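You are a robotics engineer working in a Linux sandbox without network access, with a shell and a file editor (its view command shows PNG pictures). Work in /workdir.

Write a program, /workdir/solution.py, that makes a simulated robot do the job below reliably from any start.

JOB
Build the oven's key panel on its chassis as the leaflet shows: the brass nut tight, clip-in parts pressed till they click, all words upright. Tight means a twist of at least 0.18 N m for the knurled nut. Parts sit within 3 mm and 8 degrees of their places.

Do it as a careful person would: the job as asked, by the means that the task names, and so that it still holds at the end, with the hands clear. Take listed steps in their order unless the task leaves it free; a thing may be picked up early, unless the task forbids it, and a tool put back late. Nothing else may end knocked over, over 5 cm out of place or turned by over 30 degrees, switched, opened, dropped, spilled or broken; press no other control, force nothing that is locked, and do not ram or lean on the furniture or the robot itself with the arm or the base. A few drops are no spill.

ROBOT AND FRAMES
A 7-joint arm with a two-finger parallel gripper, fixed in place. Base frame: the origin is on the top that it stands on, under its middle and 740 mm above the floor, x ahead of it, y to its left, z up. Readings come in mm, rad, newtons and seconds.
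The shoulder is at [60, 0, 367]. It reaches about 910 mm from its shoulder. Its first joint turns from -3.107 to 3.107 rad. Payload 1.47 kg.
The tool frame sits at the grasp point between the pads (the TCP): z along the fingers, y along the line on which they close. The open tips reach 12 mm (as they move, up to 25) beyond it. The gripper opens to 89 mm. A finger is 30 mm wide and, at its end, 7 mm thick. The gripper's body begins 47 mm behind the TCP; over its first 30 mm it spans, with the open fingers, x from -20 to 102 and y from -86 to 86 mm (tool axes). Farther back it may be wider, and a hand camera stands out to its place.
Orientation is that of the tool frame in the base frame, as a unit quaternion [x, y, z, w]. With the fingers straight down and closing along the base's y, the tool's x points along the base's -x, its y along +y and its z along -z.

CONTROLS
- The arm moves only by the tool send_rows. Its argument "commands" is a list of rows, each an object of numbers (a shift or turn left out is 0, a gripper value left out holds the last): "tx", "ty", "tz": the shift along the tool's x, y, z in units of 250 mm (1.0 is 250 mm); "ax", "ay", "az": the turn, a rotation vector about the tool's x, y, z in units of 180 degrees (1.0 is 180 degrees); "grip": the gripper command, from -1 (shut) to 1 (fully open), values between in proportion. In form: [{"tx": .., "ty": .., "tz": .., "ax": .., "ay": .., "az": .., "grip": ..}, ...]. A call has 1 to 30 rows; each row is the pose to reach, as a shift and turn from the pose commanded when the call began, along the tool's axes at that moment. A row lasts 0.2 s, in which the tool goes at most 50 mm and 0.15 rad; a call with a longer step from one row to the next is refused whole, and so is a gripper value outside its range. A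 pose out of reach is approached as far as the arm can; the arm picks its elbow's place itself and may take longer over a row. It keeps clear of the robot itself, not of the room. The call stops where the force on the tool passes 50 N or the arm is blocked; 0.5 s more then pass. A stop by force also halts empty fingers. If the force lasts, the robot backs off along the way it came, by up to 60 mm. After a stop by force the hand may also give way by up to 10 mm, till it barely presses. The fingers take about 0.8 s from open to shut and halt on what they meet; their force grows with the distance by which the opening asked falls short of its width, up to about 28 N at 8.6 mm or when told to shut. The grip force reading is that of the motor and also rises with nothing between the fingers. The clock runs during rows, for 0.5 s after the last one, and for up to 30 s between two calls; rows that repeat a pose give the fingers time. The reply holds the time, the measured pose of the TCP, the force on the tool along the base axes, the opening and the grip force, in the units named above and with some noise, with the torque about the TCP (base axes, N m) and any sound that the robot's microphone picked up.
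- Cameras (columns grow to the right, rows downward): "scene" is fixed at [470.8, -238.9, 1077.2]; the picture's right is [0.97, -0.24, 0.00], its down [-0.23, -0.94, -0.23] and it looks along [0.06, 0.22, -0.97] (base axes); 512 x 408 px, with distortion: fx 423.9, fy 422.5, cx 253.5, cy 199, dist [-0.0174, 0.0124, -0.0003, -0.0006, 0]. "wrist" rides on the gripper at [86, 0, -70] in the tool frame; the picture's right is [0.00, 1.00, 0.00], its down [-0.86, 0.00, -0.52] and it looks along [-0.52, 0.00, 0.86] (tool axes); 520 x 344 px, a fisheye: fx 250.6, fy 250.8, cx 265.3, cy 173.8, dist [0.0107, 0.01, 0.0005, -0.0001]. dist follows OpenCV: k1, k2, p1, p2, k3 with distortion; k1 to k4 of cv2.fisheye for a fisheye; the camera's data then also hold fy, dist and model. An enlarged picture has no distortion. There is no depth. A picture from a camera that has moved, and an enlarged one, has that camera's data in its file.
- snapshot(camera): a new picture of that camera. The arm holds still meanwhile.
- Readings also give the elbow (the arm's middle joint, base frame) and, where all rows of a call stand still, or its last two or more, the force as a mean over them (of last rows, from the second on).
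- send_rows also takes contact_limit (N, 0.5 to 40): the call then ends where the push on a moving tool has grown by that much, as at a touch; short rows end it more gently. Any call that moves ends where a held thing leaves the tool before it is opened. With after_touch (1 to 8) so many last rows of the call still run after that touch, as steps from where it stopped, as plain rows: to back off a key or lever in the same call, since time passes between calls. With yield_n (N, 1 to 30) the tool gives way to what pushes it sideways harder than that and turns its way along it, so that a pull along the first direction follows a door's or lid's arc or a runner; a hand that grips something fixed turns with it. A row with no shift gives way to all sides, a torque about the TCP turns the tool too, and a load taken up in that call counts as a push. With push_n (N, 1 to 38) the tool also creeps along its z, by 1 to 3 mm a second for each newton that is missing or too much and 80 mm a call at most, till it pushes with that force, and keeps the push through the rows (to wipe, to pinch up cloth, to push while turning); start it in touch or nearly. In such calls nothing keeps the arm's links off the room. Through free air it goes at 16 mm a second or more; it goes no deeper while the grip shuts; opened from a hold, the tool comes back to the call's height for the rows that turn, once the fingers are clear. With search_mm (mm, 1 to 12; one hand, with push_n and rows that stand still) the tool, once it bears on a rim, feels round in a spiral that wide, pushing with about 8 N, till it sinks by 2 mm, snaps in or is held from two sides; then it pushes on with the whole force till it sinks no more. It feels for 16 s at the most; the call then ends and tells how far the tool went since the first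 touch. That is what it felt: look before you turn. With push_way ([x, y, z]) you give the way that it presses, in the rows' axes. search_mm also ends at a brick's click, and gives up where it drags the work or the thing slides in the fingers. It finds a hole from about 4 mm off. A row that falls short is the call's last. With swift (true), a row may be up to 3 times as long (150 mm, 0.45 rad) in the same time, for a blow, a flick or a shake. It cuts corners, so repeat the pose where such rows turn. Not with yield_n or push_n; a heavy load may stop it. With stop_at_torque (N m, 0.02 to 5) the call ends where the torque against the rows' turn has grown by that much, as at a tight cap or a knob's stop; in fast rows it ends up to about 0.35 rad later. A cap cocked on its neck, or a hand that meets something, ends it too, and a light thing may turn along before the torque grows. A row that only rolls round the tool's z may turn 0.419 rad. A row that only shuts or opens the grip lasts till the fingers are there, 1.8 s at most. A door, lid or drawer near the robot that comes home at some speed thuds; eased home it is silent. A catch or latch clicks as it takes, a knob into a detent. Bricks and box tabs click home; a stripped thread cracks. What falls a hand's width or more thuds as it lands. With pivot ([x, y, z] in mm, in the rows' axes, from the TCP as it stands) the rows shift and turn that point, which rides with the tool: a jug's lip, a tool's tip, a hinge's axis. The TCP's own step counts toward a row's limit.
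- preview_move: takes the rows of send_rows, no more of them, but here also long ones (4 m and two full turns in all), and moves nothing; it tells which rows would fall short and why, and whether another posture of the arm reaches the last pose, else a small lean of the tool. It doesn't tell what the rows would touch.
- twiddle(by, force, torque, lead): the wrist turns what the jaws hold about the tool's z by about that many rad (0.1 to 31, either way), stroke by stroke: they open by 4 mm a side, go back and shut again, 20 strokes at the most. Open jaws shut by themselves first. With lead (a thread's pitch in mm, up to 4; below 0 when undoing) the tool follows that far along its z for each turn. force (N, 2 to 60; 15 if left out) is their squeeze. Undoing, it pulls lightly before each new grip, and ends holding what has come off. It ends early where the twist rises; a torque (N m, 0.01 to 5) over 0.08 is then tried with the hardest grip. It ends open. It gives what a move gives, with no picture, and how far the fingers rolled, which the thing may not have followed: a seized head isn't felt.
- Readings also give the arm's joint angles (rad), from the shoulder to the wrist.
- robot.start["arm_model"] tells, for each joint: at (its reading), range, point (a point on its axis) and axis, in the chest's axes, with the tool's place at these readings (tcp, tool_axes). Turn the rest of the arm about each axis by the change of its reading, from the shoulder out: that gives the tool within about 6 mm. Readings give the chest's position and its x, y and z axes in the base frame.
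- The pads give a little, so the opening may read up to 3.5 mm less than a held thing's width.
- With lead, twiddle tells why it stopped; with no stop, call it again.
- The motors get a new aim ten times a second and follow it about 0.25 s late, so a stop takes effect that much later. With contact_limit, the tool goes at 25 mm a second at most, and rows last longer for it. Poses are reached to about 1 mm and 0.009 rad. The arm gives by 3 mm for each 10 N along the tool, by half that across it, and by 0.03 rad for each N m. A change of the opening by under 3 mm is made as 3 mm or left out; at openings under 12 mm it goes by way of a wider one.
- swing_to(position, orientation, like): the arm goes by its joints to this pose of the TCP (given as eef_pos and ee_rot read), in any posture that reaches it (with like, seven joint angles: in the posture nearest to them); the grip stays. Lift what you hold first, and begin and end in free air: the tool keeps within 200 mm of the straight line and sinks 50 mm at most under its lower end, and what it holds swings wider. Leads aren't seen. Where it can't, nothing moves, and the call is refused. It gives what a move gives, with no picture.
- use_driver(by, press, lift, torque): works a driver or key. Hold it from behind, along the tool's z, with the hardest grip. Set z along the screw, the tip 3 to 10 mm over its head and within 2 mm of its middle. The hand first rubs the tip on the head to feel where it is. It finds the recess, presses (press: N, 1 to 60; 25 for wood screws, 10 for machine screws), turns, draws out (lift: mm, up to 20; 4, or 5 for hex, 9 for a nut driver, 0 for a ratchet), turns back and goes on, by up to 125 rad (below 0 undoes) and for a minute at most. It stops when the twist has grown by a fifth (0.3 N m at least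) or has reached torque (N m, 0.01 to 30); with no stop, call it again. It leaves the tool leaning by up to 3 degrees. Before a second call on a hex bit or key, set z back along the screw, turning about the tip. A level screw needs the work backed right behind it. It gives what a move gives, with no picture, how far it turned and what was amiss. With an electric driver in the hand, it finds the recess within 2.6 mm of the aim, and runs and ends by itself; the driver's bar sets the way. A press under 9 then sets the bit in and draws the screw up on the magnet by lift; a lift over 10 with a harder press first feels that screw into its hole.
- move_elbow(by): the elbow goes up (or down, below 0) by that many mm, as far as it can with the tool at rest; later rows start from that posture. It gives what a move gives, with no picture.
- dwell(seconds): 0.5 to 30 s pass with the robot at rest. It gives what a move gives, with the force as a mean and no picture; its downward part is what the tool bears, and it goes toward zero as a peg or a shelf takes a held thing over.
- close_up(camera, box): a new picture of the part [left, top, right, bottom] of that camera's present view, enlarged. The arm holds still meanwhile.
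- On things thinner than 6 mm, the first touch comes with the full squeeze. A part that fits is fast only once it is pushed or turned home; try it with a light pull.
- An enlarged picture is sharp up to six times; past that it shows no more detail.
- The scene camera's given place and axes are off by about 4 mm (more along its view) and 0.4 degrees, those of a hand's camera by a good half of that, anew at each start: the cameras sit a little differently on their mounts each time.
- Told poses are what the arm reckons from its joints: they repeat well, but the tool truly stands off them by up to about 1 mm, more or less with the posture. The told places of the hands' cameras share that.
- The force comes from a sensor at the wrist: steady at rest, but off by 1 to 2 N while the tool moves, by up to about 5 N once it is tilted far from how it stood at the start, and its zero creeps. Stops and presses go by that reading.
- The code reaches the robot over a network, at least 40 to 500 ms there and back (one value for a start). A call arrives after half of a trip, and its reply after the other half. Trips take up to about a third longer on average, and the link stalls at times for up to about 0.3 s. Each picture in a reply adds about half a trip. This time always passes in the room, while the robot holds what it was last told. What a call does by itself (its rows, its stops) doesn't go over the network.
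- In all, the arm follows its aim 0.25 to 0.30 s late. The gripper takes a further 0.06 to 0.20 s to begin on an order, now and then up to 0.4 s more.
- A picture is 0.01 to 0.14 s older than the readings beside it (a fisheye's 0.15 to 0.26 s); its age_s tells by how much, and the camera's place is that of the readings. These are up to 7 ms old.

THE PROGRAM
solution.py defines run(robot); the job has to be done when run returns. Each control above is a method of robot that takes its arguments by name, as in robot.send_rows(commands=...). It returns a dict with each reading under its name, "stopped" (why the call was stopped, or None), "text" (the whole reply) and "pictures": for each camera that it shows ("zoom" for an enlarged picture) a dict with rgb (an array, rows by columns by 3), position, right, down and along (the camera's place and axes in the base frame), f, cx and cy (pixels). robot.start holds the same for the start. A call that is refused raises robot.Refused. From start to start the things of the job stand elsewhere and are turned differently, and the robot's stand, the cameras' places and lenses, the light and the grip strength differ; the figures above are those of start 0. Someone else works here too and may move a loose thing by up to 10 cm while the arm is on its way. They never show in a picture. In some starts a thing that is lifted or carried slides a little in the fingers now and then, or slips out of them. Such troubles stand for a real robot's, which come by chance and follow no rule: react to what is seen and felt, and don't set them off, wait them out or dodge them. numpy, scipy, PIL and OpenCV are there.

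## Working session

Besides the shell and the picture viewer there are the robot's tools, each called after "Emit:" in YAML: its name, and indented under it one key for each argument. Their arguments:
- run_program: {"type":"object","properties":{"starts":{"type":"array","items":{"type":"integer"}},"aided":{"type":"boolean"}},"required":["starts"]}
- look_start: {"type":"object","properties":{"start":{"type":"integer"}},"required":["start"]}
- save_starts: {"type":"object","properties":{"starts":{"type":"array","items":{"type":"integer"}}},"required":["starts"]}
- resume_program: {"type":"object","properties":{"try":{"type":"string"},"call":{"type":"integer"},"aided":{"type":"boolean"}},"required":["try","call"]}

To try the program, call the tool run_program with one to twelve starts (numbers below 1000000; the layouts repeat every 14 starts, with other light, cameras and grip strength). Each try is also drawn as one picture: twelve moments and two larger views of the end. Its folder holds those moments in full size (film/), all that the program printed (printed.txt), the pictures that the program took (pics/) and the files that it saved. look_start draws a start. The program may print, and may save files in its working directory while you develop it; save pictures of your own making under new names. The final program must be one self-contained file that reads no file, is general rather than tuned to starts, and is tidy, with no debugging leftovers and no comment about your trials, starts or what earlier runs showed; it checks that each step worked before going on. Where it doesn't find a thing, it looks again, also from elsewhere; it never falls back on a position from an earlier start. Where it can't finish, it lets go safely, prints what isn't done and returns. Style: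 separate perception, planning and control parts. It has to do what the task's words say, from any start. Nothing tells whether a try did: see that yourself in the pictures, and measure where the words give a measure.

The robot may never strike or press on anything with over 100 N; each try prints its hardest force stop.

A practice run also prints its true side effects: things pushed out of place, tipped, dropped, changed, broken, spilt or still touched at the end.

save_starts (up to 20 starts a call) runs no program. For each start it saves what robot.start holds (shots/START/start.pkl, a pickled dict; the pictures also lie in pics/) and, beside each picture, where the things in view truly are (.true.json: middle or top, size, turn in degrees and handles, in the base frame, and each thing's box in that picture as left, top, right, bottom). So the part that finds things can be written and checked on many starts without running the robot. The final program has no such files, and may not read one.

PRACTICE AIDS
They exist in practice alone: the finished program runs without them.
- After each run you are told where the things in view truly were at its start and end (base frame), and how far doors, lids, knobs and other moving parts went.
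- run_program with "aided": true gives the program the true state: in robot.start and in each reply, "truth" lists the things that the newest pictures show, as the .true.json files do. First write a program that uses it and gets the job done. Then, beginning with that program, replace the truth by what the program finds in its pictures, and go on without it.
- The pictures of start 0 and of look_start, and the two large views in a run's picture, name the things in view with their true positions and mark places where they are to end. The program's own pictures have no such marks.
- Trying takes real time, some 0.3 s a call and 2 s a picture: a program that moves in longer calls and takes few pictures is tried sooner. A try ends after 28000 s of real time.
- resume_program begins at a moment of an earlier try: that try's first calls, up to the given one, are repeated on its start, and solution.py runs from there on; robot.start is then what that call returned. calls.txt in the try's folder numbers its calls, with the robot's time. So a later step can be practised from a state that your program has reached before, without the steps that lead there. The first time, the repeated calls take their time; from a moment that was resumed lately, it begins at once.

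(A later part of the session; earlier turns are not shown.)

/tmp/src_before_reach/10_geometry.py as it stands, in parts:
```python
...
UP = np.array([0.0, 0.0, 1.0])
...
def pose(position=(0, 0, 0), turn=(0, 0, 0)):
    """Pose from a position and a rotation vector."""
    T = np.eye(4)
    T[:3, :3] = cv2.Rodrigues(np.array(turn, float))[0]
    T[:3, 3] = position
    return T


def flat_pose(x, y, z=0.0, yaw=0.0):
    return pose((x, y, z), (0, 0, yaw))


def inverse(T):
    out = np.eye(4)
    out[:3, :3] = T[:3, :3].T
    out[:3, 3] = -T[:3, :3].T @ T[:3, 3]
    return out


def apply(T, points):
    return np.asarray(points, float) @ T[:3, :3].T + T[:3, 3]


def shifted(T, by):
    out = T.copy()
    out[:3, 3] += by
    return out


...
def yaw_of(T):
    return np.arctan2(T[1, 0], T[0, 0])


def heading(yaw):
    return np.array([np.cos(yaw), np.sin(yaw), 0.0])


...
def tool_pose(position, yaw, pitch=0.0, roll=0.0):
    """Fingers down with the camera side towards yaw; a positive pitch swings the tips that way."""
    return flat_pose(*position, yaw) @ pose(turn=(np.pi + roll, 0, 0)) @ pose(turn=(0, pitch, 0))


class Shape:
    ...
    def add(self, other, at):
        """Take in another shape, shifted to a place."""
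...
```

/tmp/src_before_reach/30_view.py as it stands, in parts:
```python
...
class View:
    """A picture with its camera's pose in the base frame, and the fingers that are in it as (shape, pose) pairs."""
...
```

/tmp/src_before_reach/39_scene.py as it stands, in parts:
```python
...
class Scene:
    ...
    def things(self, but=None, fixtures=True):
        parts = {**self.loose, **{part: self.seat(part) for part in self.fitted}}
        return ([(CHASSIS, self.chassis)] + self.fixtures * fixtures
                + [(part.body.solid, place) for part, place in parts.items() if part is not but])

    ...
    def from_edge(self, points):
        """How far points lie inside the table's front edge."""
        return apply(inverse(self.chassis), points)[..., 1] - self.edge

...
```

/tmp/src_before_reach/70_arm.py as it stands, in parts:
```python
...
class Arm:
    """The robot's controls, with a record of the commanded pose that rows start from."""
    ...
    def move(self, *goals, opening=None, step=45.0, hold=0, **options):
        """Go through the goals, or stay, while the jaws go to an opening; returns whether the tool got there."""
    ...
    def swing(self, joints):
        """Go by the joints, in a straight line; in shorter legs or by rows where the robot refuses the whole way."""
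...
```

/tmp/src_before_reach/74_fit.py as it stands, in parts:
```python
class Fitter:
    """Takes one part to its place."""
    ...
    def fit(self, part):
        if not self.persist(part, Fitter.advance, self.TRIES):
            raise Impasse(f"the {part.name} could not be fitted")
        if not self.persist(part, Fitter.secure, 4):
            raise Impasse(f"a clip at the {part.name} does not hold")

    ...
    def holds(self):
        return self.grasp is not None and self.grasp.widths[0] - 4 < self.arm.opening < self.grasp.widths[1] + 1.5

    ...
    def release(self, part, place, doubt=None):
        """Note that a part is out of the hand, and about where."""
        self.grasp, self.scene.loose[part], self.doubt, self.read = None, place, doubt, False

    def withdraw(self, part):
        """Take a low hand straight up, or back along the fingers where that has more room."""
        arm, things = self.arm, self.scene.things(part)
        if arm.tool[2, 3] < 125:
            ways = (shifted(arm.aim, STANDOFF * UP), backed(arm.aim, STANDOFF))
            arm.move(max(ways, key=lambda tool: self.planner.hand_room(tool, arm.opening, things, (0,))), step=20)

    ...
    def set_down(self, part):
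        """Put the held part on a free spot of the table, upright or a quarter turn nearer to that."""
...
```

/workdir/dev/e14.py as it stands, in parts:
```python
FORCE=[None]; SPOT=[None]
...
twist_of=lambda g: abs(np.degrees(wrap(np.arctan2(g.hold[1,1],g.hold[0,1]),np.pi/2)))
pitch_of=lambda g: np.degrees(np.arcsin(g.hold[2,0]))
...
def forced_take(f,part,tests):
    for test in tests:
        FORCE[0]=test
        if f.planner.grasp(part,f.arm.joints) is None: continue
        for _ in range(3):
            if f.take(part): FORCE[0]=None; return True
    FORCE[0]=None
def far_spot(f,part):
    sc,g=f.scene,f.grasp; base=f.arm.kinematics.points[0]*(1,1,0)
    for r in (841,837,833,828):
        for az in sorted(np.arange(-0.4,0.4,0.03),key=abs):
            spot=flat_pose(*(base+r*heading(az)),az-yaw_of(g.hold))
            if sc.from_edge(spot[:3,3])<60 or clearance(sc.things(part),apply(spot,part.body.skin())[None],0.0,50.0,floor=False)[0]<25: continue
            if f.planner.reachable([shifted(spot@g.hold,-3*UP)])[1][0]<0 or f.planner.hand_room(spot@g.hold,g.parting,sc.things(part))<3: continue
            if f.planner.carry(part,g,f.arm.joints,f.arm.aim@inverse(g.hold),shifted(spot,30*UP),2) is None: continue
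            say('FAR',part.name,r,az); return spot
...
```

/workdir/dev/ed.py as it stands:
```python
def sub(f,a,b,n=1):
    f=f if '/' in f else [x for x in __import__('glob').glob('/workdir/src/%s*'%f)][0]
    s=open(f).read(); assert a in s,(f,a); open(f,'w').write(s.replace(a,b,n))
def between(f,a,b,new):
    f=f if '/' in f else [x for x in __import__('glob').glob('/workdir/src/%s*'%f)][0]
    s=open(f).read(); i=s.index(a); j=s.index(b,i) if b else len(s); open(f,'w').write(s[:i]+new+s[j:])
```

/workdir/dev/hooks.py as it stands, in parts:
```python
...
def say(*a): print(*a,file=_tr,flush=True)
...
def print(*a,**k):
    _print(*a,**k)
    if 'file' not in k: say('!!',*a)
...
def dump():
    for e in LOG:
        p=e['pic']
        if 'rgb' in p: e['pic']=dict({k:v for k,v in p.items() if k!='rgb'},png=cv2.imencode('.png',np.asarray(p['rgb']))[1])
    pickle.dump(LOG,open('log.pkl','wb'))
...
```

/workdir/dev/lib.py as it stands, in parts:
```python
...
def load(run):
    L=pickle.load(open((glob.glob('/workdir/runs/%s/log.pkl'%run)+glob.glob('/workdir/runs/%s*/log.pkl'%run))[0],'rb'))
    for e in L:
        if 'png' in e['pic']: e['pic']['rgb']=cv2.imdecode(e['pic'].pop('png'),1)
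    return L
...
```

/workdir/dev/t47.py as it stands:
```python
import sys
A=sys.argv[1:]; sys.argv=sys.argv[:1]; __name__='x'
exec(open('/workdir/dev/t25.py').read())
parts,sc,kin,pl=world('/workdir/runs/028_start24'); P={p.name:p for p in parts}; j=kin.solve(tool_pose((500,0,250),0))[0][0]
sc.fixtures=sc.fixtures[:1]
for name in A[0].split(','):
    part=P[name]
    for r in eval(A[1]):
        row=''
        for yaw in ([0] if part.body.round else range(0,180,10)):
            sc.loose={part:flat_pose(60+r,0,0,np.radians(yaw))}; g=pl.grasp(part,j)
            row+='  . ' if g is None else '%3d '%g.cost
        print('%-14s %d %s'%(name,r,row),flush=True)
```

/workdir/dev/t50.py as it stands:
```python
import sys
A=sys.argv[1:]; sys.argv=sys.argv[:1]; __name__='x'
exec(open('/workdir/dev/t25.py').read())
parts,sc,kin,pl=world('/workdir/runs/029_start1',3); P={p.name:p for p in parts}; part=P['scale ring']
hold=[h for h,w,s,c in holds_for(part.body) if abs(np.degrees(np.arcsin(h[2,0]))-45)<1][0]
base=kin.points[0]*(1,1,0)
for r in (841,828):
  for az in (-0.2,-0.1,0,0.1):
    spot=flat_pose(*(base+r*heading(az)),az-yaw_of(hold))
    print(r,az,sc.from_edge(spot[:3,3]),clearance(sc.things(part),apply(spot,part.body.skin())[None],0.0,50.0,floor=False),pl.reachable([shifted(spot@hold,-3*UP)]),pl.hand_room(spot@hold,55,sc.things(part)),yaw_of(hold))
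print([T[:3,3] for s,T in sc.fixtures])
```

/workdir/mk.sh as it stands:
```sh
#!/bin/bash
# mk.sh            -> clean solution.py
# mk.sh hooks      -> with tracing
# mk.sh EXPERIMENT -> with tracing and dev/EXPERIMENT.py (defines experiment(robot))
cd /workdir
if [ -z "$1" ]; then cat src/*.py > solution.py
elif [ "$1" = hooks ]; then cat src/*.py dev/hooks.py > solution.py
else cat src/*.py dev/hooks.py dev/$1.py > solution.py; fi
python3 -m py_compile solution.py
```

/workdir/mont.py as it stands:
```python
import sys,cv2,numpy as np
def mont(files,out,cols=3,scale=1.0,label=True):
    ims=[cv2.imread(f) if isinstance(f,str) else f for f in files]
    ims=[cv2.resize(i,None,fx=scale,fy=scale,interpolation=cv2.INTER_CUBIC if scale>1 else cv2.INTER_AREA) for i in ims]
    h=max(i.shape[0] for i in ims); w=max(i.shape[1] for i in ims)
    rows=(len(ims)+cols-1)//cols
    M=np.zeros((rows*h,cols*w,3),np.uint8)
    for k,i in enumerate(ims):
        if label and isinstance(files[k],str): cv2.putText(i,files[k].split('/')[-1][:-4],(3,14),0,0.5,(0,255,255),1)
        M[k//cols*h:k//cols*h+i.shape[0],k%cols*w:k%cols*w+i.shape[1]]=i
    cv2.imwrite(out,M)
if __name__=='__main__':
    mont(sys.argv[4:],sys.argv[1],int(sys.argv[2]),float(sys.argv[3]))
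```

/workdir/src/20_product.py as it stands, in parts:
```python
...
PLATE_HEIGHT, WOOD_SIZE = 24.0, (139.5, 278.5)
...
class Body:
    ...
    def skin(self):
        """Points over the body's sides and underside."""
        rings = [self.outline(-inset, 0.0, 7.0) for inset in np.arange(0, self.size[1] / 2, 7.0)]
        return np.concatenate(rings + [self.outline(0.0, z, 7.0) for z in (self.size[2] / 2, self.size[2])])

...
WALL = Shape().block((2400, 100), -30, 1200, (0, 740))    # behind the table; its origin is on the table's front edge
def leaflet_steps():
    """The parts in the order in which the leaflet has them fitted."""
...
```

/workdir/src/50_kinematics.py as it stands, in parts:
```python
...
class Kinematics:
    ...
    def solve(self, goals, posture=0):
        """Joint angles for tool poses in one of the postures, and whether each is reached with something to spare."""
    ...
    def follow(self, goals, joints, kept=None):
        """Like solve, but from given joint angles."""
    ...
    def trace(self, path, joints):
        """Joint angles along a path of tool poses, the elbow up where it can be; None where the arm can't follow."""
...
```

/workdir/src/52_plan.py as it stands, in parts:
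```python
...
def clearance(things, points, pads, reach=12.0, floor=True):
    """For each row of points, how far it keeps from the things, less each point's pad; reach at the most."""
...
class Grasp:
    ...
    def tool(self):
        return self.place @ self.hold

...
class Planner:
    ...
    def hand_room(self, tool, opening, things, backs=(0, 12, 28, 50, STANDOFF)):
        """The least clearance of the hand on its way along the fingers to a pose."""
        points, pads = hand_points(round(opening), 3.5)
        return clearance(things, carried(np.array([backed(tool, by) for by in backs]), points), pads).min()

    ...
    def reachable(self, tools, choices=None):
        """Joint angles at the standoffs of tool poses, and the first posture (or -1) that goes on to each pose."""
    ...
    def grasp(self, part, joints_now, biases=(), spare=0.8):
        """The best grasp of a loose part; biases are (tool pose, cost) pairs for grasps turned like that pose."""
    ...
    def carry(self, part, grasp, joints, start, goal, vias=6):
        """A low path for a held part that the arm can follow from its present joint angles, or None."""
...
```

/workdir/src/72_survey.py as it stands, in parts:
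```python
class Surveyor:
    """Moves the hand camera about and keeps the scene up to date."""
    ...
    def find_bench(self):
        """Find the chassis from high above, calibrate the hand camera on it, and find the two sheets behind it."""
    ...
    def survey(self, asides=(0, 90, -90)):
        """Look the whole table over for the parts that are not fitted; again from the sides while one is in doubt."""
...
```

```bash
cd /workdir && export OMP_NUM_THREADS=1; cat > /tmp/e.py <<'EOF'
exec(open('/workdir/dev/lib.py').read())
for f in sorted(glob.glob('/workdir/runs/02[3-9]*/log.pkl')):
    L=pickle.load(open(f,'rb')); e=[e for e in L if 'edge' in e]
    if not e: continue
    e=e[0]; p=L[0]['pic']; p['rgb']=cv2.imdecode(p.pop('png'),1); view=View(p); chassis=e['chassis']
    ys = np.arange(-420.0, -145.0)
    flat, shown = view.flat(chassis @ pose((0, 0, -PLATE_HEIGHT)), np.arange(-100, 200, 4.0), ys, view.shade)
    steps = np.median(np.linalg.norm(ndimage.gaussian_filter1d(flat, 2.0, axis=0, order=1), axis=2) * shown,axis=1)
    k=np.argmax(steps); print(f[14:25],chassis[:2,3].round(),e['edge'],'%.2f %.2f'%(steps[k],steps[np.abs(ys-ys[k])>12].max()),end=' | ')
EOF
python3 /tmp/e.py; (python3 dev/t50.py > v/c.txt; python3 dev/t47.py 'key frame,blue cap,START key,scale ring' '(820,828,835,843)' > v/a.txt & python3 dev/t47.py 'switch board,display board,knurled nut,display cover,left spring,beeper,timer knob' '(820,828,835,843)' > v/b.txt; wait); echo; cat v/c.txt v/a.txt v/b.txt
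```

```text
023_start56 [550.  14.] -224.0 1.13 0.27 | 023_start57 [450. 113.] -224.0 0.97 0.14 | 023_start58 [500.  63.] -224.0 0.96 0.25 | 023_start59 [450. 114.] -228.0 1.18 0.20 | 023_start60 [500.  13.] -224.0 1.05 0.24 | 023_start61 [449.  14.] -224.0 1.26 0.26 | 023_start62 [500. 112.] -225.0 1.05 0.17 | 023_start63 [500.  63.] -224.0 0.92 0.22 | 023_start64 [550.  63.] -224.0 0.90 0.25 | 023_start65 [550. 113.] -226.0 0.77 0.09 | 023_start67 [ 450. -187.] -225.0 0.76 0.11 | 023_start68 [499. 113.] -225.0 0.95 0.15 | 024_start69 [550.  64.] -225.0 0.71 0.16 | 024_start70 [550.  13.] -227.0 1.06 0.22 | 024_start71 [450. 114.] -226.0 1.10 0.18 | 024_start72 [500.  63.] -225.0 0.91 0.21 | 024_start73 [450. 113.] -224.0 1.08 0.16 | 024_start74 [500.  13.] -224.0 1.03 0.21 | 024_start75 [451.  15.] -225.0 1.36 0.30 | 024_start76 [500. 113.] -225.0 1.07 0.16 | 024_start77 [501.  64.] -226.0 0.88 0.21 | 024_start78 [550.  64.] -224.0 0.77 0.20 | 024_start79 [550. 113.] -226.0 0.93 0.16 | 024_start81 [ 450. -187.] -226.0 0.80 0.12 | 025_start75 [449.  13.] -225.0 1.36 0.29 | 025_start82 [501. 114.] -227.0 1.03 0.18 | 025_start83 [550.  62.] -224.0 0.79 0.23 | 025_start84 [548.  13.] -225.0 1.08 0.25 | 025_start85 [450. 113.] -225.0 1.01 0.15 | 025_start86 [500.  64.] -225.0 0.94 0.24 | 025_start87 [450. 113.] -224.0 0.90 0.15 | 025_start88 [501.  13.] -224.0 0.84 0.14 | 025_start89 [450.  13.] -224.0 0.96 0.18 | 025_start90 [500. 113.] -226.0 0.72 0.12 | 025_start91 [500.  64.] -226.0 0.72 0.14 | 025_start92 [550.  64.] -225.0 0.80 0.18 | 028_start24 [499. 137.] -224.0 0.89 0.11 | 028_start38 [500. 136.] -226.0 0.86 0.15 | 029_start1/ [450. 113.] -227.0 1.08 0.17 | 029_start13 [552.  63.] -224.0 0.75 0.18 | 029_start3/ [449. 114.] -224.0 0.92 0.15 | 029_start4/ [500.  13.]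 -224.0 1.17 0.25 | 029_start52 [500. 136.] -225.0 1.03 0.19 | 029_start9/ [550. 114.] -226.0 0.85 0.14 | 
841 -0.2 -55.93743401856665 [50.] (array([[-0.2 ,  1.18, -0.  ,  1.33,  0.  , -0.16,  0.  ]]), array([-1])) 5.785052449384359 1.224646799147353e-16
841 -0.1 27.190824906597555 [50.] (array([[-0.1 ,  1.18, -0.  ,  1.33,  0.  , -0.16,  0.  ]]), array([-1])) 5.785052449384359 1.224646799147353e-16
841 0 111.1530887657923 [50.] (array([[ 0.  ,  1.18, -0.  ,  1.33,  0.  , -0.16,  0.  ]]), array([-1])) 5.785052449384359 1.224646799147353e-16
841 0.1 195.11043437277098 [50.] (array([[ 0.1 ,  1.18, -0.  ,  1.33,  0.  , -0.16,  0.  ]]), array([-1])) 5.785052449384359 1.224646799147353e-16
828 -0.2 -53.362192951332304 [50.] (array([[-0.2 ,  1.14, -0.  ,  1.42,  0.  , -0.2 ,  0.  ]]), array([5])) 5.785052449384359 1.224646799147353e-16
828 -0.1 28.48108694169497 [50.] (array([[-0.1 ,  1.14, -0.  ,  1.42,  0.  , -0.2 ,  0.  ]]), array([5])) 5.785052449384359 1.224646799147353e-16
828 0 111.14547989700206 [50.] (array([[ 0.  ,  1.14, -0.  ,  1.42,  0.  , -0.2 ,  0.  ]]), array([5])) 5.785052449384359 1.224646799147353e-16
828 0.1 193.80503062539486 [50.] (array([[ 0.1 ,  1.14, -0.  ,  1.42,  0.  , -0.2 ,  0.  ]]), array([5])) 5.785052449384359 1.224646799147353e-16
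[array([0., 0., 0.]), array([ 449.55, -110.72,   23.68]), array([456.31, 338.07,   4.97]), array([794.87, 333.96,   3.2 ])]
key frame      820  13  13  14  15  18  21  23  23  22  22  22  23  23  21  18  15  14  13 
key frame      828  14  16  15  16  20  23  23  23  23  22  23  23  23  23  20  16  15  16 
key frame      835  15  15  16  18  25  25  24  23  22  22  22  23  23  25  25  18  16  15 
key frame      843  17  17  18  21   .   .  23  23  22  22  22  23  23   .   .  21  18  17 
blue cap       820  13  13  14  15  17  18  16  15  14  14  14  15  16  18  17  15  14  13 
blue cap       828  14  14  16  16  20  20  16  16  15  15  15  16  16  20  20  16  16  14 
blue cap       835  15  15  15  17  21  21  18  16  16  16  16  16  18  21  21  17  15  15 
blue cap       843  16  16  17  25  25  26  26  18  16  16  16  18  21  26  25  25  17  16 
START key      820  13  13  14  15  17  18  16  15  14  14  14  15  16  18  17  15  14  13 
START key      828  14  14  16  16  20  20  16  16  15  15  15  16  16  20  20  16  16  14 
START key      835  15  15  15  17  21  21  18  16  16  16  16  16  18  21  21  17  15  15 
START key      843  15  16  17  19  25  26  26  18  17  16  17  18  26  26  25  19  17  16 
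scale ring     820  13 
scale ring     828  15 
scale ring     835  15 
scale ring     843  16 
switch board   820  16  17  17  17  17  20  17  18  18  16  18  18  17  20  17  17  17  17 
switch board   828  16  17  17  16  21  21  16  16  16  16  16  16  16  21  21  16  17  17 
switch board   835  16  16  16  17  21  25  20  16  16  16  16  16  20  25  21  17  16  16 
switch board   843  16  16  17  21  25  30   .  19  19  19  19  19   .  30  25  21  17  16 
display board  820  16  17  17  17  17  21  17  18  18  16  18  18  17  21  17  17  17  17 
display board  828  16  17  17  16  21  21  16  18  16  16  16  18  16  21  21  16  17  17 
display board  835  16  16  16  17  21  25  21  16  16  16  16  16  21  25  21  17  16  16 
display board  843  16  16  17  20  25  30  30   .  18  18  18   .  30  30  25  20  17  16 
knurled nut    820  13 
knurled nut    828  15 
knurled nut    835  15 
knurled nut    843  16 
display cover  820  13  13  14  15  18  21  16  16  15  15  15  16  16  21  18  15  14  13 
display cover  828  14  14  16  16  20  25  19  16  16  16  16  16  19  25  20  16  16  14 
display cover  835  15  15  16  18  21  25  21  19  17  17  17  19  21  25  21  18  16  15 
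display cover  843  16  17  17  21  25  30   .  21  20  20  20  21   .  30  25  21  17  17 
left spring    820  13 
left spring    828  14 
left spring    835  15 
left spring    843  15 
beeper         820  13 
beeper         828  14 
beeper         835  15 
beeper         843  16 
timer knob     820  13 
timer knob     828  14 
timer knob     835  15 
timer knob     843  16 
```

```bash
cd /workdir && python3 - <<'EOF'
exec(open('dev/ed.py').read())
s=open('dev/e14.py').read()
i=s.index('def far_spot')
s=s[:i]+'''def far_spot(f,part,rng):
    sc,g=f.scene,f.grasp; base=f.arm.kinematics.points[0]*(1,1,0); off=np.radians(rng.choice([0,12,-12,20,-20,28,-28])); n=0
    for r in (838,832,826,818):
        for az in sorted(np.arange(-0.4,0.4,0.03),key=abs):
            spot=flat_pose(*(base+r*heading(az)),az+off-yaw_of(g.hold))
            if sc.from_edge(spot[:3,3])<70 or clearance(sc.things(part),apply(spot,part.body.skin())[None],0.0,50.0,floor=False)[0]<20: continue
            if f.planner.reachable([shifted(spot@g.hold,-3*UP)])[1][0]<0 or f.planner.hand_room(spot@g.hold,g.parting,sc.things(part))<3: continue
            n+=1
            if n<4 and f.planner.carry(part,g,f.arm.joints,f.arm.aim@inverse(g.hold),shifted(spot,30*UP),1) is None: continue
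            say('FAR',part.name,r,az,np.degrees(off)); return spot
def experiment(robot):
    arm=Arm(robot); sv=Surveyor(arm,leaflet_steps()); sv.find_bench(); sv.survey()
    rng=np.random.default_rng(int(abs(sv.scene.chassis[0,3]*1000))%9973)
    for part in sv.wanted:
        f=Fitter(arm,sv); CUR.update(fitter=f,part=part); b=part.body; say('== trial',part.name)
        try:
            if part.name not in('white cap','purple cap','orange cap','yellow cap','right spring','STOP key'):
                tests=[lambda g:abs(pitch_of(g)-45)<1 and twist_of(g)<1 and g.widths[0]==g.widths[1]]
                if b.web and rng.random()<0.7: tests=[lambda g:g.widths[0]==b.web[0] and pitch_of(g)<55]+tests
                if forced_take(f,part,tests):
                    SPOT[0]=far_spot(f,part,rng); f.set_down(part)
        except Setback as e:
            say('!! TRIAL',part.name,e)
            if f.grasp and not f.holds(): f.release(part,arm.tool@inverse(f.grasp.hold),'fallen')
            f.withdraw(part)
        FORCE[0]=SPOT[0]=None; f.failed=[]
        try: f.fit(part)
        except Impasse as e:
            print('IMPASSE',e); f.grasp=None; f.withdraw(part); sv.parts=[p for p in sv.parts if p is not part]
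    arm.move(shifted(arm.aim,100*UP))
'''
open('dev/e14.py','w').write(s)
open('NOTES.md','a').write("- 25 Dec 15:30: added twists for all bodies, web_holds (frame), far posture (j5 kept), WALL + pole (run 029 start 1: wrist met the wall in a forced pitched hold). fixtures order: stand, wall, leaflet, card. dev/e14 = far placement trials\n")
EOF
./mk.sh e14
```

```text
(no output)
```

Emit:
run_program:
  starts: [24,1,3,14,25]

```text
start 24: the program ran to its end; ended at 1455 s after 638 calls; force stops 0; side effects: none; picture: runs/030_start24/film.png
truly, at the start (base frame, mm): scale ring middle [598.0, 277.0, 4.0], turned 169.0 degrees; coil spring middle [668.0, 341.0, 7.0], turned -51.0 degrees; coil spring middle [694.0, 114.0, 7.0], turned -144.0 degrees; display board middle [637.0, 52.0, 8.0], turned 119.0 degrees; display cover middle [893.0, 62.0, 10.0], turned 99.0 degrees; switch board middle [837.0, 214.0, 6.0], turned -106.0 degrees; key frame middle [718.0, 177.0, 9.0], turned 171.0 degrees; thaw key cap middle [219.0, 109.0, 8.0], turned -179.0 degrees; power key cap middle [221.0, 232.0, 8.0], turned -72.0 degrees; timer key cap middle [401.0, 55.0, 8.0], turned -101.0 degrees; minus key cap middle [371.0, 159.0, 8.0], turned 55.0 degrees; plate key cap middle [236.0, 184.0, 8.0], turned -9.0 degrees; plus key cap middle [281.0, 103.0, 8.0], turned -13.0 degrees; round beeper middle [764.0, 95.0, 7.0], turned -163.0 degrees; knurled nut middle [324.0, 241.0, 5.0], turned -59.0 degrees; timer knob middle [150.0, 252.0, 11.0], turned 9.0 degrees
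truly, at the end (base frame, mm): scale ring middle [500.0, 177.0, 28.0], turned -145.0 degrees; display cover middle [500.0, 35.0, 34.0], turned 0.0 degrees; key frame middle [500.0, 103.0, 33.0], turned 0.0 degrees; thaw key cap middle [526.0, 88.0, 44.0], turned 0.0 degrees; power key cap middle [500.0, 88.0, 44.0], turned -180.0 degrees; timer key cap middle [474.0, 88.0, 44.0], turned -180.0 degrees; minus key cap middle [526.0, 117.0, 44.0], turned -180.0 degrees; plate key cap middle [500.0, 117.0, 44.0], turned 0.0 degrees; plus key cap middle [474.0, 117.0, 44.0], turned -180.0 degrees; round beeper middle [534.0, 151.0, 31.0], turned -177.0 degrees; timer knob middle [500.0, 177.0, 43.0], turned 129.0 degrees; stop key cap middle [525.0, 218.0, 33.0], turned -180.0 degrees; start key cap middle [475.0, 218.0, 33.0], turned -180.0 degrees; open button middle [500.0, 251.0, 33.0], turned -180.0 degrees; leaflet middle [600.0, -200.0, 133.0], turned 175.0 degrees
white cap: it is not where it was seen

start 1: the program ran to its end; ended at 1402 s after 643 calls; force stops 0; side effects: none; picture: runs/030_start1/film.png
truly, at the start (base frame, mm): scale ring middle [690.0, 50.0, 4.0], turned -49.0 degrees; coil spring middle [497.0, -34.0, 7.0], turned 55.0 degrees; coil spring middle [358.0, 26.0, 7.0], turned 109.0 degrees; display board middle [350.0, 145.0, 8.0], turned -58.0 degrees; display cover middle [148.0, 371.0, 10.0], turned 85.0 degrees; switch board middle [185.0, 196.0, 6.0], turned -120.0 degrees; key frame middle [261.0, 29.0, 9.0], turned -175.0 degrees; thaw key cap middle [630.0, 275.0, 8.0], turned 90.0 degrees; power key cap middle [412.0, -74.0, 8.0], turned -112.0 degrees; timer key cap middle [599.0, 107.0,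 8.0], turned -108.0 degrees; minus key cap middle [688.0, -18.0, 8.0], turned 156.0 degrees; plate key cap middle [539.0, 98.0, 8.0], turned -33.0 degrees; plus key cap middle [740.0, 288.0, 8.0], turned -169.0 degrees; round beeper middle [248.0, 175.0, 7.0], turned -82.0 degrees; knurled nut middle [788.0, 257.0, 5.0], turned 88.0 degrees; timer knob middle [783.0, 73.0, 11.0], turned 60.0 degrees
truly, at the end (base frame, mm): scale ring middle [450.0, 73.0, 28.0], turned -18.0 degrees; display cover middle [450.0, 215.0, 34.0], turned -180.0 degrees; key frame middle [450.0, 147.0, 33.0], turned -180.0 degrees; thaw key cap middle [424.0, 162.0, 44.0], turned 180.0 degrees; power key cap middle [450.0, 162.0, 44.0], turned 0.0 degrees; timer key cap middle [476.0, 162.0, 44.0], turned 0.0 degrees; minus key cap middle [424.0, 133.0, 44.0], turned -180.0 degrees; plate key cap middle [450.0, 133.0, 44.0], turned 0.0 degrees; plus key cap middle [476.0, 133.0, 44.0], turned 180.0 degrees; round beeper middle [416.0, 99.0, 31.0], turned 6.0 degrees; timer knob middle [450.0, 73.0, 43.0], turned 46.0 degrees; stop key cap middle [425.0, 32.0, 33.0], turned 0.0 degrees; start key cap middle [475.0, 32.0, 33.0], turned 0.0 degrees; open button middle [450.0, -1.0, 33.0], turned 0.0 degrees; leaflet middle [465.0, 432.0, 133.0], turned -3.0 degrees

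start 3: the program ran to its end; ended at 1414 s after 657 calls; force stops 0; side effects: none; picture: runs/030_start3/film.png
truly, at the start (base frame, mm): scale ring middle [636.0, 56.0, 4.0], turned -14.0 degrees; coil spring middle [330.0, 130.0, 7.0], turned -94.0 degrees; coil spring middle [528.0, 102.0, 7.0], turned -89.0 degrees; display board middle [167.0, -26.0, 8.0], turned -180.0 degrees; display cover middle [157.0, 258.0, 10.0], turned -77.0 degrees; switch board middle [162.0, 120.0, 6.0], turned -134.0 degrees; key frame middle [277.0, 253.0, 9.0], turned -63.0 degrees; thaw key cap middle [352.0, 198.0, 8.0], turned 34.0 degrees; power key cap middle [735.0, 52.0, 8.0], turned 42.0 degrees; timer key cap middle [605.0, 211.0, 8.0], turned -92.0 degrees; minus key cap middle [681.0, 183.0, 8.0], turned 17.0 degrees; plate key cap middle [438.0, 308.0, 8.0], turned -106.0 degrees; plus key cap middle [747.0, 160.0, 8.0], turned 15.0 degrees; round beeper middle [234.0, -45.0, 7.0], turned -156.0 degrees; knurled nut middle [754.0, 274.0, 5.0], turned -170.0 degrees; timer knob middle [574.0, -55.0, 11.0], turned -117.0 degrees
truly, at the end (base frame, mm): scale ring middle [450.0, 73.0, 28.0], turned 16.0 degrees; display cover middle [450.0, 215.0, 34.0], turned -180.0 degrees; key frame middle [450.0, 147.0, 33.0], turned -180.0 degrees; thaw key cap middle [424.0, 162.0, 44.0], turned 0.0 degrees; power key cap middle [450.0, 162.0, 44.0], turned 0.0 degrees; timer key cap middle [476.0, 162.0, 44.0], turned -180.0 degrees; minus key cap middle [424.0, 133.0, 44.0], turned 0.0 degrees; plate key cap middle [450.0, 133.0, 44.0], turned 0.0 degrees; plus key cap middle [476.0, 133.0, 44.0], turned 0.0 degrees; round beeper middle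 [416.0, 99.0, 31.0], turned 10.0 degrees; timer knob middle [450.0, 73.0, 43.0], turned 53.0 degrees; stop key cap middle [425.0, 32.0, 33.0], turned 0.0 degrees; start key cap middle [475.0, 32.0, 33.0], turned 0.0 degrees; open button middle [450.0, -1.0, 33.0], turned 0.0 degrees; leaflet middle [441.0, 453.0, 133.0], turned -1.0 degrees
OPEN key: it is not where it was seen

start 14: the program ran to its end; ended at 1484 s after 680 calls; force stops 0; side effects: none; picture: runs/030_start14/film.png
truly, at the start (base frame, mm): scale ring middle [666.0, -140.0, 4.0], turned -133.0 degrees; coil spring middle [357.0, 104.0, 7.0], turned -128.0 degrees; coil spring middle [382.0, -185.0, 7.0], turned 143.0 degrees; display board middle [437.0, 72.0, 8.0], turned 54.0 degrees; display cover middle [278.0, 84.0, 10.0], turned 118.0 degrees; switch board middle [224.0, -107.0, 6.0], turned 50.0 degrees; key frame middle [359.0, -79.0, 9.0], turned 104.0 degrees; thaw key cap middle [649.0, -8.0, 8.0], turned -150.0 degrees; power key cap middle [627.0, 183.0, 8.0], turned 52.0 degrees; timer key cap middle [784.0, 49.0, 8.0], turned -6.0 degrees; minus key cap middle [717.0, 50.0, 8.0], turned 141.0 degrees; plate key cap middle [437.0, -48.0, 8.0], turned -118.0 degrees; plus key cap middle [471.0, -68.0, 8.0], turned -94.0 degrees; round beeper middle [465.0, 4.0, 7.0], turned -56.0 degrees; knurled nut middle [774.0, -69.0, 5.0], turned -44.0 degrees; timer knob middle [748.0, 166.0, 11.0], turned -39.0 degrees
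truly, at the end (base frame, mm): scale ring middle [550.0, -27.0, 28.0], turned 106.0 degrees; display cover middle [550.0, 115.0, 34.0], turned 0.0 degrees; key frame middle [550.0, 47.0, 33.0], turned 0.0 degrees; thaw key cap middle [524.0, 61.0, 44.0], turned 0.0 degrees; power key cap middle [550.0, 62.0, 44.0], turned -180.0 degrees; timer key cap middle [576.0, 61.0, 44.0], turned 0.0 degrees; minus key cap middle [524.0, 33.0, 44.0], turned 180.0 degrees; plate key cap middle [550.0, 33.0, 44.0], turned -180.0 degrees; plus key cap middle [576.0, 32.0, 44.0], turned 0.0 degrees; round beeper middle [516.0, -1.0, 31.0], turned 137.0 degrees; timer knob middle [550.0, -27.0, 43.0], turned 3.0 degrees; stop key cap middle [525.0, -68.0, 33.0], turned 0.0 degrees; start key cap middle [575.0, -68.0, 33.0], turned 0.0 degrees; open button middle [550.0, -101.0, 33.0], turned 0.0 degrees; leaflet middle [510.0, 319.0, 133.0], turned 2.0 degrees
scale ring: it is not where it was seen

start 25: the program ran to its end; ended at 1513 s after 657 calls; force stops 0; side effects: none; picture: runs/030_start25/film.png
truly, at the start (base frame, mm): scale ring middle [853.0, -190.0, 4.0], turned 0.0 degrees; coil spring middle [224.0, -150.0, 7.0], turned -128.0 degrees; coil spring middle [189.0, -288.0, 7.0], turned 120.0 degrees; display board middle [91.0, -253.0, 8.0], turned -109.0 degrees; display cover middle [272.0, -92.0, 10.0], turned -171.0 degrees; switch board middle [418.0, -373.0, 6.0], turned 82.0 degrees; key frame middle [267.0, -211.0, 9.0], turned -175.0 degrees; thaw key cap middle [784.0, -299.0, 8.0], turned -22.0 degrees; power key cap middle [700.0, -266.0, 8.0], turned -84.0 degrees; timer key cap middle [469.0, -24.0, 8.0], turned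 -151.0 degrees; minus key cap middle [664.0, -53.0, 8.0], turned 83.0 degrees; plate key cap middle [529.0, -132.0, 8.0], turned 89.0 degrees; plus key cap middle [703.0, -159.0, 8.0], turned -92.0 degrees; round beeper middle [672.0, -329.0, 7.0], turned 57.0 degrees; knurled nut middle [791.0, -248.0, 5.0], turned -97.0 degrees; timer knob middle [584.0, -163.0, 11.0], turned -135.0 degrees
truly, at the end (base frame, mm): scale ring middle [450.0, -227.0, 28.0], turned -55.0 degrees; display cover middle [450.0, -85.0, 34.0], turned 0.0 degrees; key frame middle [450.0, -153.0, 33.0], turned 0.0 degrees; thaw key cap middle [424.0, -138.0, 44.0], turned 0.0 degrees; power key cap middle [450.0, -138.0, 44.0], turned 0.0 degrees; timer key cap middle [476.0, -138.0, 44.0], turned -180.0 degrees; minus key cap middle [424.0, -167.0, 44.0], turned -180.0 degrees; plate key cap middle [450.0, -167.0, 44.0], turned 180.0 degrees; plus key cap middle [476.0, -167.0, 44.0], turned 0.0 degrees; round beeper middle [416.0, -201.0, 31.0], turned 70.0 degrees; timer knob middle [450.0, -227.0, 43.0], turned -173.0 degrees; stop key cap middle [425.0, -268.0, 33.0], turned 0.0 degrees; start key cap middle [475.0, -268.0, 33.0], turned 0.0 degrees; open button middle [450.0, -301.0, 33.0], turned 0.0 degrees; leaflet middle [419.0, 142.0, 133.0], turned 5.0 degrees
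white cap: its print can't be read
```

```bash
cd /workdir && for s in 24 1 3 14 25; do echo "=== $s far $(grep -c '^FAR' runs/030_start$s/trace.txt) snaps $(grep -c 'heard: snap' runs/030_start$s/trace.txt) thud $(grep -c 'thud' runs/030_start$s/trace.txt) leant $(grep -c 'leant\|blocked' runs/030_start$s/trace.txt) reach $(grep -c 'out of reach' runs/030_start$s/trace.txt) refused $(grep -c REFUSED runs/030_start$s/trace.txt) none $(grep -c 'carry None' runs/030_start$s/trace.txt)"; grep '^FAR' runs/030_start$s/trace.txt | awk '{printf "%s %s %s(%d) ", $2,$3,$(NF-2),$NF}'; echo; grep '^!!' runs/030_start$s/trace.txt; grep 'out of reach\|REFUSED' runs/030_start$s/trace.txt | cut -c1-250 | head -5; done; grep -A1 '^  twist' runs/030_start1/trace.txt | grep -A1 'at \[8[6-9]' | cut -c1-150 | grep -v '^--'
```

```text
=== 24 far 11 snaps 15 thud 0 leant 3 reach 7 refused 4 none 15
beeper 826 826(-28) scale ring 832(20) left spring 826(-28) knurled nut 832(20) key frame 838(0) display cover 832(0) blue cap 838(12) black cap 838(-12) START key 832(20) OPEN key 838(0) timer knob 832(-12) 
!! TRIAL left spring the place is out of reach
!! TRIAL knurled nut the place is out of reach
!! TRIAL blue cap the place is out of reach
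!! white cap: it is not where it was seen
!! TRIAL black cap the place is out of reach
!! TRIAL START key the place is out of reach
!! TRIAL timer knob the place is out of reach
!! TRIAL left spring the place is out of reach
!! TRIAL knurled nut the place is out of reach
!! TRIAL blue cap the place is out of reach
!! TRIAL black cap the place is out of reach
505 send_rows set_down/carry t=1176.5 p=[801.9, 80.7, 60.5] F=[-1.3, 0.6, 0.5] T=[-0.13, -0.07, -0.12] o=16.0 g=28 ['out of reach, approached as far as the arm can: row 1 (row 1: joint 7 at its end (1 is at the shoulder); short by 18.0 mm and 0.0 rad
=== 1 far 10 snaps 15 thud 0 leant 0 reach 3 refused 3 none 9
beeper 832 832(12) scale ring 832(12) left spring 838(-12) knurled nut 832(12) key frame 832(28) display cover 818(28) black cap 832(-12) START key 838(-12) OPEN key 838(12) timer knob 826(-28) 
!! TRIAL left spring the place is out of reach
!! TRIAL display cover the place is out of reach
!! TRIAL blue cap it is not where it was seen
!! TRIAL START key the place is out of reach
!! TRIAL left spring the place is out of reach
!! TRIAL display cover the place is out of reach
336 REFUSED travel/swing swing_to was refused: it found no way there; nothing moved
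337 REFUSED travel/swing swing_to was refused: it found no way there; nothing moved
339 REFUSED travel/swing swing_to was refused: it found no way there; nothing moved
=== 3 far 11 snaps 15 thud 0 leant 0 reach 6 refused 11 none 17
beeper 832 832(-12) scale ring 832(12) left spring 838(-12) knurled nut 838(0) key frame 818(-28) display cover 818(-28) blue cap 838(20) black cap 832(-12) START key 832(-12) OPEN key 838(0) timer knob 832(20) 
!! TRIAL scale ring the place is out of reach
!! TRIAL key frame the place is out of reach
!! TRIAL display cover the place is out of reach
!! TRIAL blue cap the place is out of reach
!! TRIAL START key the place is out of reach
!! TRIAL OPEN key the place is out of reach
!! OPEN key: it is not where it was seen
138 REFUSED travel/swing swing_to was refused: it found no way there; nothing moved
139 REFUSED travel/swing swing_to was refused: it found no way there; nothing moved
141 REFUSED travel/swing swing_to was refused: it found no way there; nothing moved
142 REFUSED travel/swing swing_to was refused: it found no way there; nothing moved
143 REFUSED travel/swing swing_to was refused: it found no way there; nothing moved
=== 14 far 10 snaps 15 thud 0 leant 0 reach 2 refused 0 none 6
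beeper 838 838(0) scale ring 832(12) left spring 832(-20) knurled nut 838(-12) key frame 832(12) display cover 818(-12) blue cap 818(-28) START key 832(-20) OPEN key 832(20) timer knob 826(28) 
!! scale ring: it is not where it was seen
!! TRIAL display cover the place is out of reach
!! TRIAL START key the place is out of reach
!! TRIAL display cover the place is out of reach
!! TRIAL START key the place is out of reach
=== 25 far 10 snaps 15 thud 0 leant 2 reach 1 refused 0 none 2
beeper 838 838(-12) scale ring 832(-20) left spring 838(0) knurled nut 826(-28) key frame 838(20) display cover 838(0) blue cap 832(-20) black cap 826(28) START key 838(0) timer knob 832(12) 
!! white cap: its print can't be read
!! TRIAL black cap the place is out of reach
!! TRIAL black cap the place is out of reach
  twist 0 pitch 45 (14, 14) at [892.12  16.72   0.  ]
grasp beeper direct False cost 11.2 open 24 [ 0.05  1.14 -0.04  1.41  0.   -0.19  0.05]
  twist 0 pitch 45 (46, 46) at [891.43  42.18   0.  ]
grasp scale ring direct False cost 11.2 open 56 [ 0.12  1.15 -0.09  1.39  0.   -0.18  0.12]
  twist 0 pitch 45 (25.5, 25.5) at [891.76  -7.61   0.  ]
grasp knurled nut direct False cost 11.4 open 35.5 [ 0.01  1.14  0.    1.2   1.41  0.18 -1.59]
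  twist 0 pitch 40 (31.2, 31.2) at [891.38  42.29   0.  ]
grasp key frame direct False cost 18.6 open 41.2 [-0.02  1.1   0.    1.2   1.03  0.41 -1.44]
  twist 0 pitch 45 (14, 14) at [891.94  -8.07   0.  ]
grasp black cap direct False cost 11.5 open 24 [-0.06  1.14  0.    1.2  -1.43  0.11  1.54]
  twist 0 pitch 45 (26, 26) at [896.84  42.26   0.  ]
grasp OPEN key direct False cost 11.2 open 36 [-0.22  1.19  0.35  1.35  0.   -0.1  -0.47]
  twist 0 pitch 35 (36, 36) at [885.28  -8.19   0.  ]
grasp timer knob direct False cost 9.4 open 46 [-0.01  1.11  0.    1.3   0.04  0.13 -0.04]
```

```bash
cd /workdir && for s in 24 25; do grep -B6 -A3 'leant\|blocked' runs/030_start$s/trace.txt | cut -c1-330 | head -40; echo ======; done
```

```text
  twist 0 pitch 45 (84, 84) at [892.33  -8.26   0.  ]
grasp display cover direct False cost 12.8 open 89.0 [-0.03  1.16  0.03  1.36  0.   -0.16 -0.03]
322 send_rows take/close_on t=814.2 p=[894.1, -8.3, 29.6] F=[-1.1, 1.0, 0.5] T=[-0.13, -0.07, -0.11] o=88.8 g=0 
323 send_rows take/close_on t=816.2 p=[894.0, -8.3, 29.5] F=[-1.1, 1.1, 0.6] T=[-0.15, -0.05, -0.11] o=84.0 g=28 
324 send_rows take/close_on t=817.5 p=[894.0, -8.4, 44.7] F=[-1.0, 0.8, 0.3] T=[-0.11, -0.04, -0.09] o=84.0 g=27 
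  carry (15, '240 mm', 'top 30') [-0.01  1.52  0.    0.75  0.08  0.08 -0.08]
325 send_rows set_down/carry t=821.4 p=[810.5, 11.5, 86.9] F=[-1.0, 1.2, -0.2] T=[-0.14, -0.09, -0.16] o=84.0 g=28 STOP ['the forearm leant on something, up to 51 N', 'hardest press of base, trunk or arm so far: 55 N', 'stops so far: 1', 'stopped in row 10: the arm was blocked (forearm on something outside); the commanded pose i
326 send_rows carry/withdraw t=823.1 p=[809.8, 11.4, 161.5] F=[-0.7, 0.9, -0.8] T=[-0.08, -0.11, -0.12] o=84.0 g=27 ['hardest press of base, trunk or arm so far: 55 N', 'stops so far: 1']
  carry (10, '154 mm', 'top 132') [-0.74  1.25  0.97  1.38 -0.38  0.42 -0.98]
327 send_rows set_down/carry t=827.2 p=[665.6, 63.4, 59.3] F=[-0.8, 1.2, -0.2] T=[-0.15, -0.07, -0.14] o=84.0 g=28 ['the forearm leant on something, up to 27 N', 'hardest press of base, trunk or arm so far: 55 N', 'stops so far: 1']
328 send_rows set_down/feel t=831.4 p=[665.6, 63.4, 29.8] F=[-1.1, 0.7, 1.4] T=[-0.15, -0.07, -0.13] o=84.0 g=27 STOP ['the forearm leant on something, up to 7 N', 'hardest press of base, trunk or arm so far: 55 N', 'stops so far: 1']
  >> touch [165.34  26.6  -23.77] [-0.3 -0.5  1.6] ['snap']
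329 send_rows persist/set_down t=832.7 p=[665.5, 63.5, 29.6] F=[-0.8, 0.8, 0.2] T=[-0.13, -0.06, -0.12] o=88.8 g=0 ['hardest press of base, trunk or arm so far: 55 N', 'stops so far: 1']
330 send_rows persist/set_down t=834.6 p=[639.0, 17.0, 83.1] F=[-0.9, 1.2, -0.2] T=[-0.14, -0.09, -0.15] o=88.8 g=0 ['hardest press of base, trunk or arm so far: 55 N', 'stops so far: 1']
======
grasp left spring direct False cost 11.5 open 21 [ 0.36  0.61 -0.7   2.32  0.12  1.09  2.65]
182 send_rows take/close_on t=401.0 p=[230.8, -148.9, 29.7] F=[-0.4, -0.4, 0.0] T=[0.03, -0.04, -0.05] o=21.1 g=0 
183 send_rows take/close_on t=402.5 p=[231.3, -149.0, 29.8] F=[-0.3, -0.4, 0.0] T=[0.03, -0.04, -0.04] o=11.2 g=28 
184 send_rows take/close_on t=403.8 p=[231.2, -149.4, 45.3] F=[-0.3, -0.1, -0.2] T=[0.01, 0.0, -0.01] o=11.2 g=28 
FAR left spring 838 -0.1599999999999998 0.0
  carry (32, '653 mm', 'top 45') [ 0.34  0.67 -0.68  2.47  0.17  0.9   2.6 ]
185 send_rows set_down/carry t=410.5 p=[358.6, -141.2, 63.5] F=[-0.7, -0.7, 0.3] T=[0.07, -0.09, 0.03] o=11.2 g=28 STOP ['the upper arm leant on something, up to 61 N', 'hardest press of base, trunk or arm so far: 60 N', 'stops so far: 1', 'stopped in row 10: the arm was blocked (upper arm on something outside); the commanded po
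186 send_rows carry/withdraw t=412.2 p=[358.3, -140.9, 138.6] F=[-0.3, 0.0, 0.0] T=[-0.01, -0.04, 0.02] o=11.2 g=28 ['hardest press of base, trunk or arm so far: 60 N', 'stops so far: 1']
  carry (26, '526 mm', 'top 109') [ 1.21  1.02 -1.26  2.36  0.42  1.05  1.92]
187 send_rows set_down/carry t=420.5 p=[881.3, -133.4, 60.4] F=[-0.4, 0.2, 0.4] T=[0.01, -0.01, -0.02] o=11.2 g=28 ['the upper arm leant on something, up to 44 N', 'hardest press of base, trunk or arm so far: 60 N', 'stops so far: 1']
188 send_rows set_down/carry t=421.6 p=[881.2, -133.0, 60.2] F=[-0.3, 0.2, 0.4] T=[0.02, 0.0, -0.02] o=11.2 g=28 ['hardest press of base, trunk or arm so far: 60 N', 'stops so far: 1']
189 send_rows set_down/feel t=426.1 p=[882.3, -133.2, 31.2] F=[-0.2, -0.1, 1.0] T=[0.03, -0.04, 0.0] o=11.2 g=28 STOP ['hardest press of base, trunk or arm so far: 60 N', 'stops so far: 1']
  >> touch [449.21 166.23 -22.42] [ 0.1 -0.3  0.6] []
======
```

```bash
cd /workdir && for s in 24 1 3 14 25; do echo == $s; awk '/^== trial/{ph="trial"} /^== state/{ph="FIT"} /out of reach, app|REFUSED|carry None/{print ph, $0}' runs/030_start$s/trace.txt | grep '^FIT' | sed 's/F=.*o=/o=/' | cut -c1-250; done
```

```text
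== 24
FIT   carry None [-0.69 -0.05  1.02  2.57  0.26  1.38 -3.  ]
FIT   carry None [-0.69 -0.05  1.02  2.57  0.26  1.38 -3.  ]
FIT   carry None [-0.38  1.51  1.43  0.89  1.63 -0.72 -3.03]
FIT   carry None [-0.38  1.51  1.43  0.89  1.63 -0.72 -3.03]
FIT 507 REFUSED travel/swing swing_to was refused: it found no way there; nothing moved
FIT 508 REFUSED travel/swing swing_to was refused: it found no way there; nothing moved
FIT 510 REFUSED travel/swing swing_to was refused: it found no way there; nothing moved
== 1
FIT   carry None [ 0.95  0.29  0.05  2.74 -0.07  0.46  0.02]
FIT   carry None [ 1.75  0.12 -0.04  2.45 -0.94  1.03  2.48]
FIT   carry None [ 1.75  0.12 -0.04  2.45 -0.94  1.03  2.48]
FIT 336 REFUSED travel/swing swing_to was refused: it found no way there; nothing moved
FIT 337 REFUSED travel/swing swing_to was refused: it found no way there; nothing moved
FIT 339 REFUSED travel/swing swing_to was refused: it found no way there; nothing moved
== 3
FIT   carry None [-0.73  0.7   0.66  2.74 -0.04  0.67 -2.62]
FIT   carry None [-0.65  0.61  0.74  2.75  2.19 -0.47 -2.12]
FIT   carry None [-1.01  0.47  1.07  2.67  2.53 -0.7  -2.49]
FIT 138 REFUSED travel/swing swing_to was refused: it found no way there; nothing moved
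FIT 139 REFUSED travel/swing swing_to was refused: it found no way there; nothing moved
FIT 141 REFUSED travel/swing swing_to was refused: it found no way there; nothing moved
FIT 142 REFUSED travel/swing swing_to was refused: it found no way there; nothing moved
FIT 143 REFUSED travel/swing swing_to was refused: it found no way there; nothing moved
FIT 144 REFUSED travel/swing swing_to was refused: it found no way there; nothing moved
FIT 145 REFUSED travel/swing swing_to was refused: it found no way there; nothing moved
FIT 147 REFUSED travel/swing swing_to was refused: it found no way there; nothing moved
FIT 148 REFUSED travel/swing swing_to was refused: it found no way there; nothing moved
FIT   carry None [ 1.09  0.1  -0.06  2.44 -0.77  1.14  2.54]
FIT   carry None [ 1.09  0.1  -0.06  2.44 -0.77  1.14  2.54]
FIT 378 REFUSED travel/swing swing_to was refused: it found no way there; nothing moved
FIT 380 REFUSED travel/swing swing_to was refused: it found no way there; nothing moved
== 14
FIT   carry None [-0.53  0.22  0.95  2.39 -0.18  1.42 -3.04]
FIT   carry None [-0.53  0.22  0.95  2.39 -0.18  1.42 -3.04]
== 25
```

```bash
cd /workdir && sed -n 320,328p runs/030_start24/calls.txt | cut -c1-400; grep -c 'leant' runs/02[3-8]*/trace.txt | grep -v ':0'; grep -h 'leant' runs/02[0-8]*/trace.txt | cut -c1-250 | head; cat > dev/e15.py <<'EOF'

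def experiment(robot):
    arm=Arm(robot); kin=arm.kinematics; rng=np.random.default_rng(int(abs(robot.start['eef_pos'][0]*10))); DATA=[]
    arm.move(shifted(arm.aim,80*UP),opening=30)
    def rand(pitch):
        r=rng.choice([rng.uniform(250,700),rng.uniform(700,830)],p=[0.7,0.3]); az=rng.uniform(-0.7,0.05)
        yaw=az+(rng.uniform(-2.6,2.6) if r<600 else rng.uniform(-0.8,0.8))
        return (60+r*np.cos(az),r*np.sin(az),130),yaw
    n=0
    while n<28:
        pitch=np.radians(rng.choice([0,0,25,45,45,53,60,-20])); (a,ya),(b,yb)=rand(pitch),rand(pitch)
        if abs(ya-yb)>3: continue
        post=rng.choice([0,0,0,3,4,5]); j,ok=kin.solve(tool_pose(a,ya,pitch),post)
        count=int(max(np.linalg.norm(np.subtract(a,b))/24,abs(ya-yb)/0.135))+1
        path=np.array([tool_pose(np.add(a,np.subtract(b,a)*k/count),ya+(yb-ya)*k/count,pitch) for k in range(1,count+1)])
        if not ok[0] or count>30 or kin.trace(path,j[0]) is None: continue
        try:
            arm.move(shifted(arm.aim,max(250-arm.tool[2,3],1)*UP)); arm.swing(kin.follow(shifted(tool_pose(a,ya,pitch),60*UP)[None],j)[0][0]); arm.swing(j[0])
            for chunk in ((30,3) if n%4==0 else (rng.choice([3,5,30]),)):
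                if chunk==3 and n%4==0: arm.move(shifted(arm.aim,60*UP)); arm.swing(kin.follow(shifted(tool_pose(a,ya,pitch),60*UP)[None],j)[0][0]); arm.swing(j[0])
                rec=[(0,arm.joints,True)]
                for k in range(0,count,chunk):
                    ok=arm.move(*path[k:k+chunk]); rec.append((min(k+chunk,count),arm.joints,ok))
                    if not ok: break
                DATA.append(dict(path=path,rec=rec,pitch=pitch,chunk=chunk))
        except Setback as e: say('!!',e)
        n+=1
    pickle.dump((DATA,robot.start['arm_model'],{k:v for k,v in robot.start.items() if k!='pictures'}),open('data.pkl','wb'))
    r=robot.move_elbow(by=100); say(r['text']); say(robot.preview_move(commands=[dict(tx=0.2)])['text'])
EOF
./mk.sh e15
```

```text
320 811.3 s send_rows
321 811.6 s close_up
322 814.2 s send_rows
323 816.2 s send_rows
324 817.5 s send_rows
325 821.4 s send_rows
326 823.1 s send_rows
327 827.2 s send_rows
328 831.4 s send_rows
431 swing_to  travel/swing t=698.9 p=[595.0, 252.6, 96.9] F=[-0.3, -0.1, -2.6] T=[-0.31, -0.19, 0.04] o=14.0 g=27 ['the wrist leant on something, up to 6 N']
```

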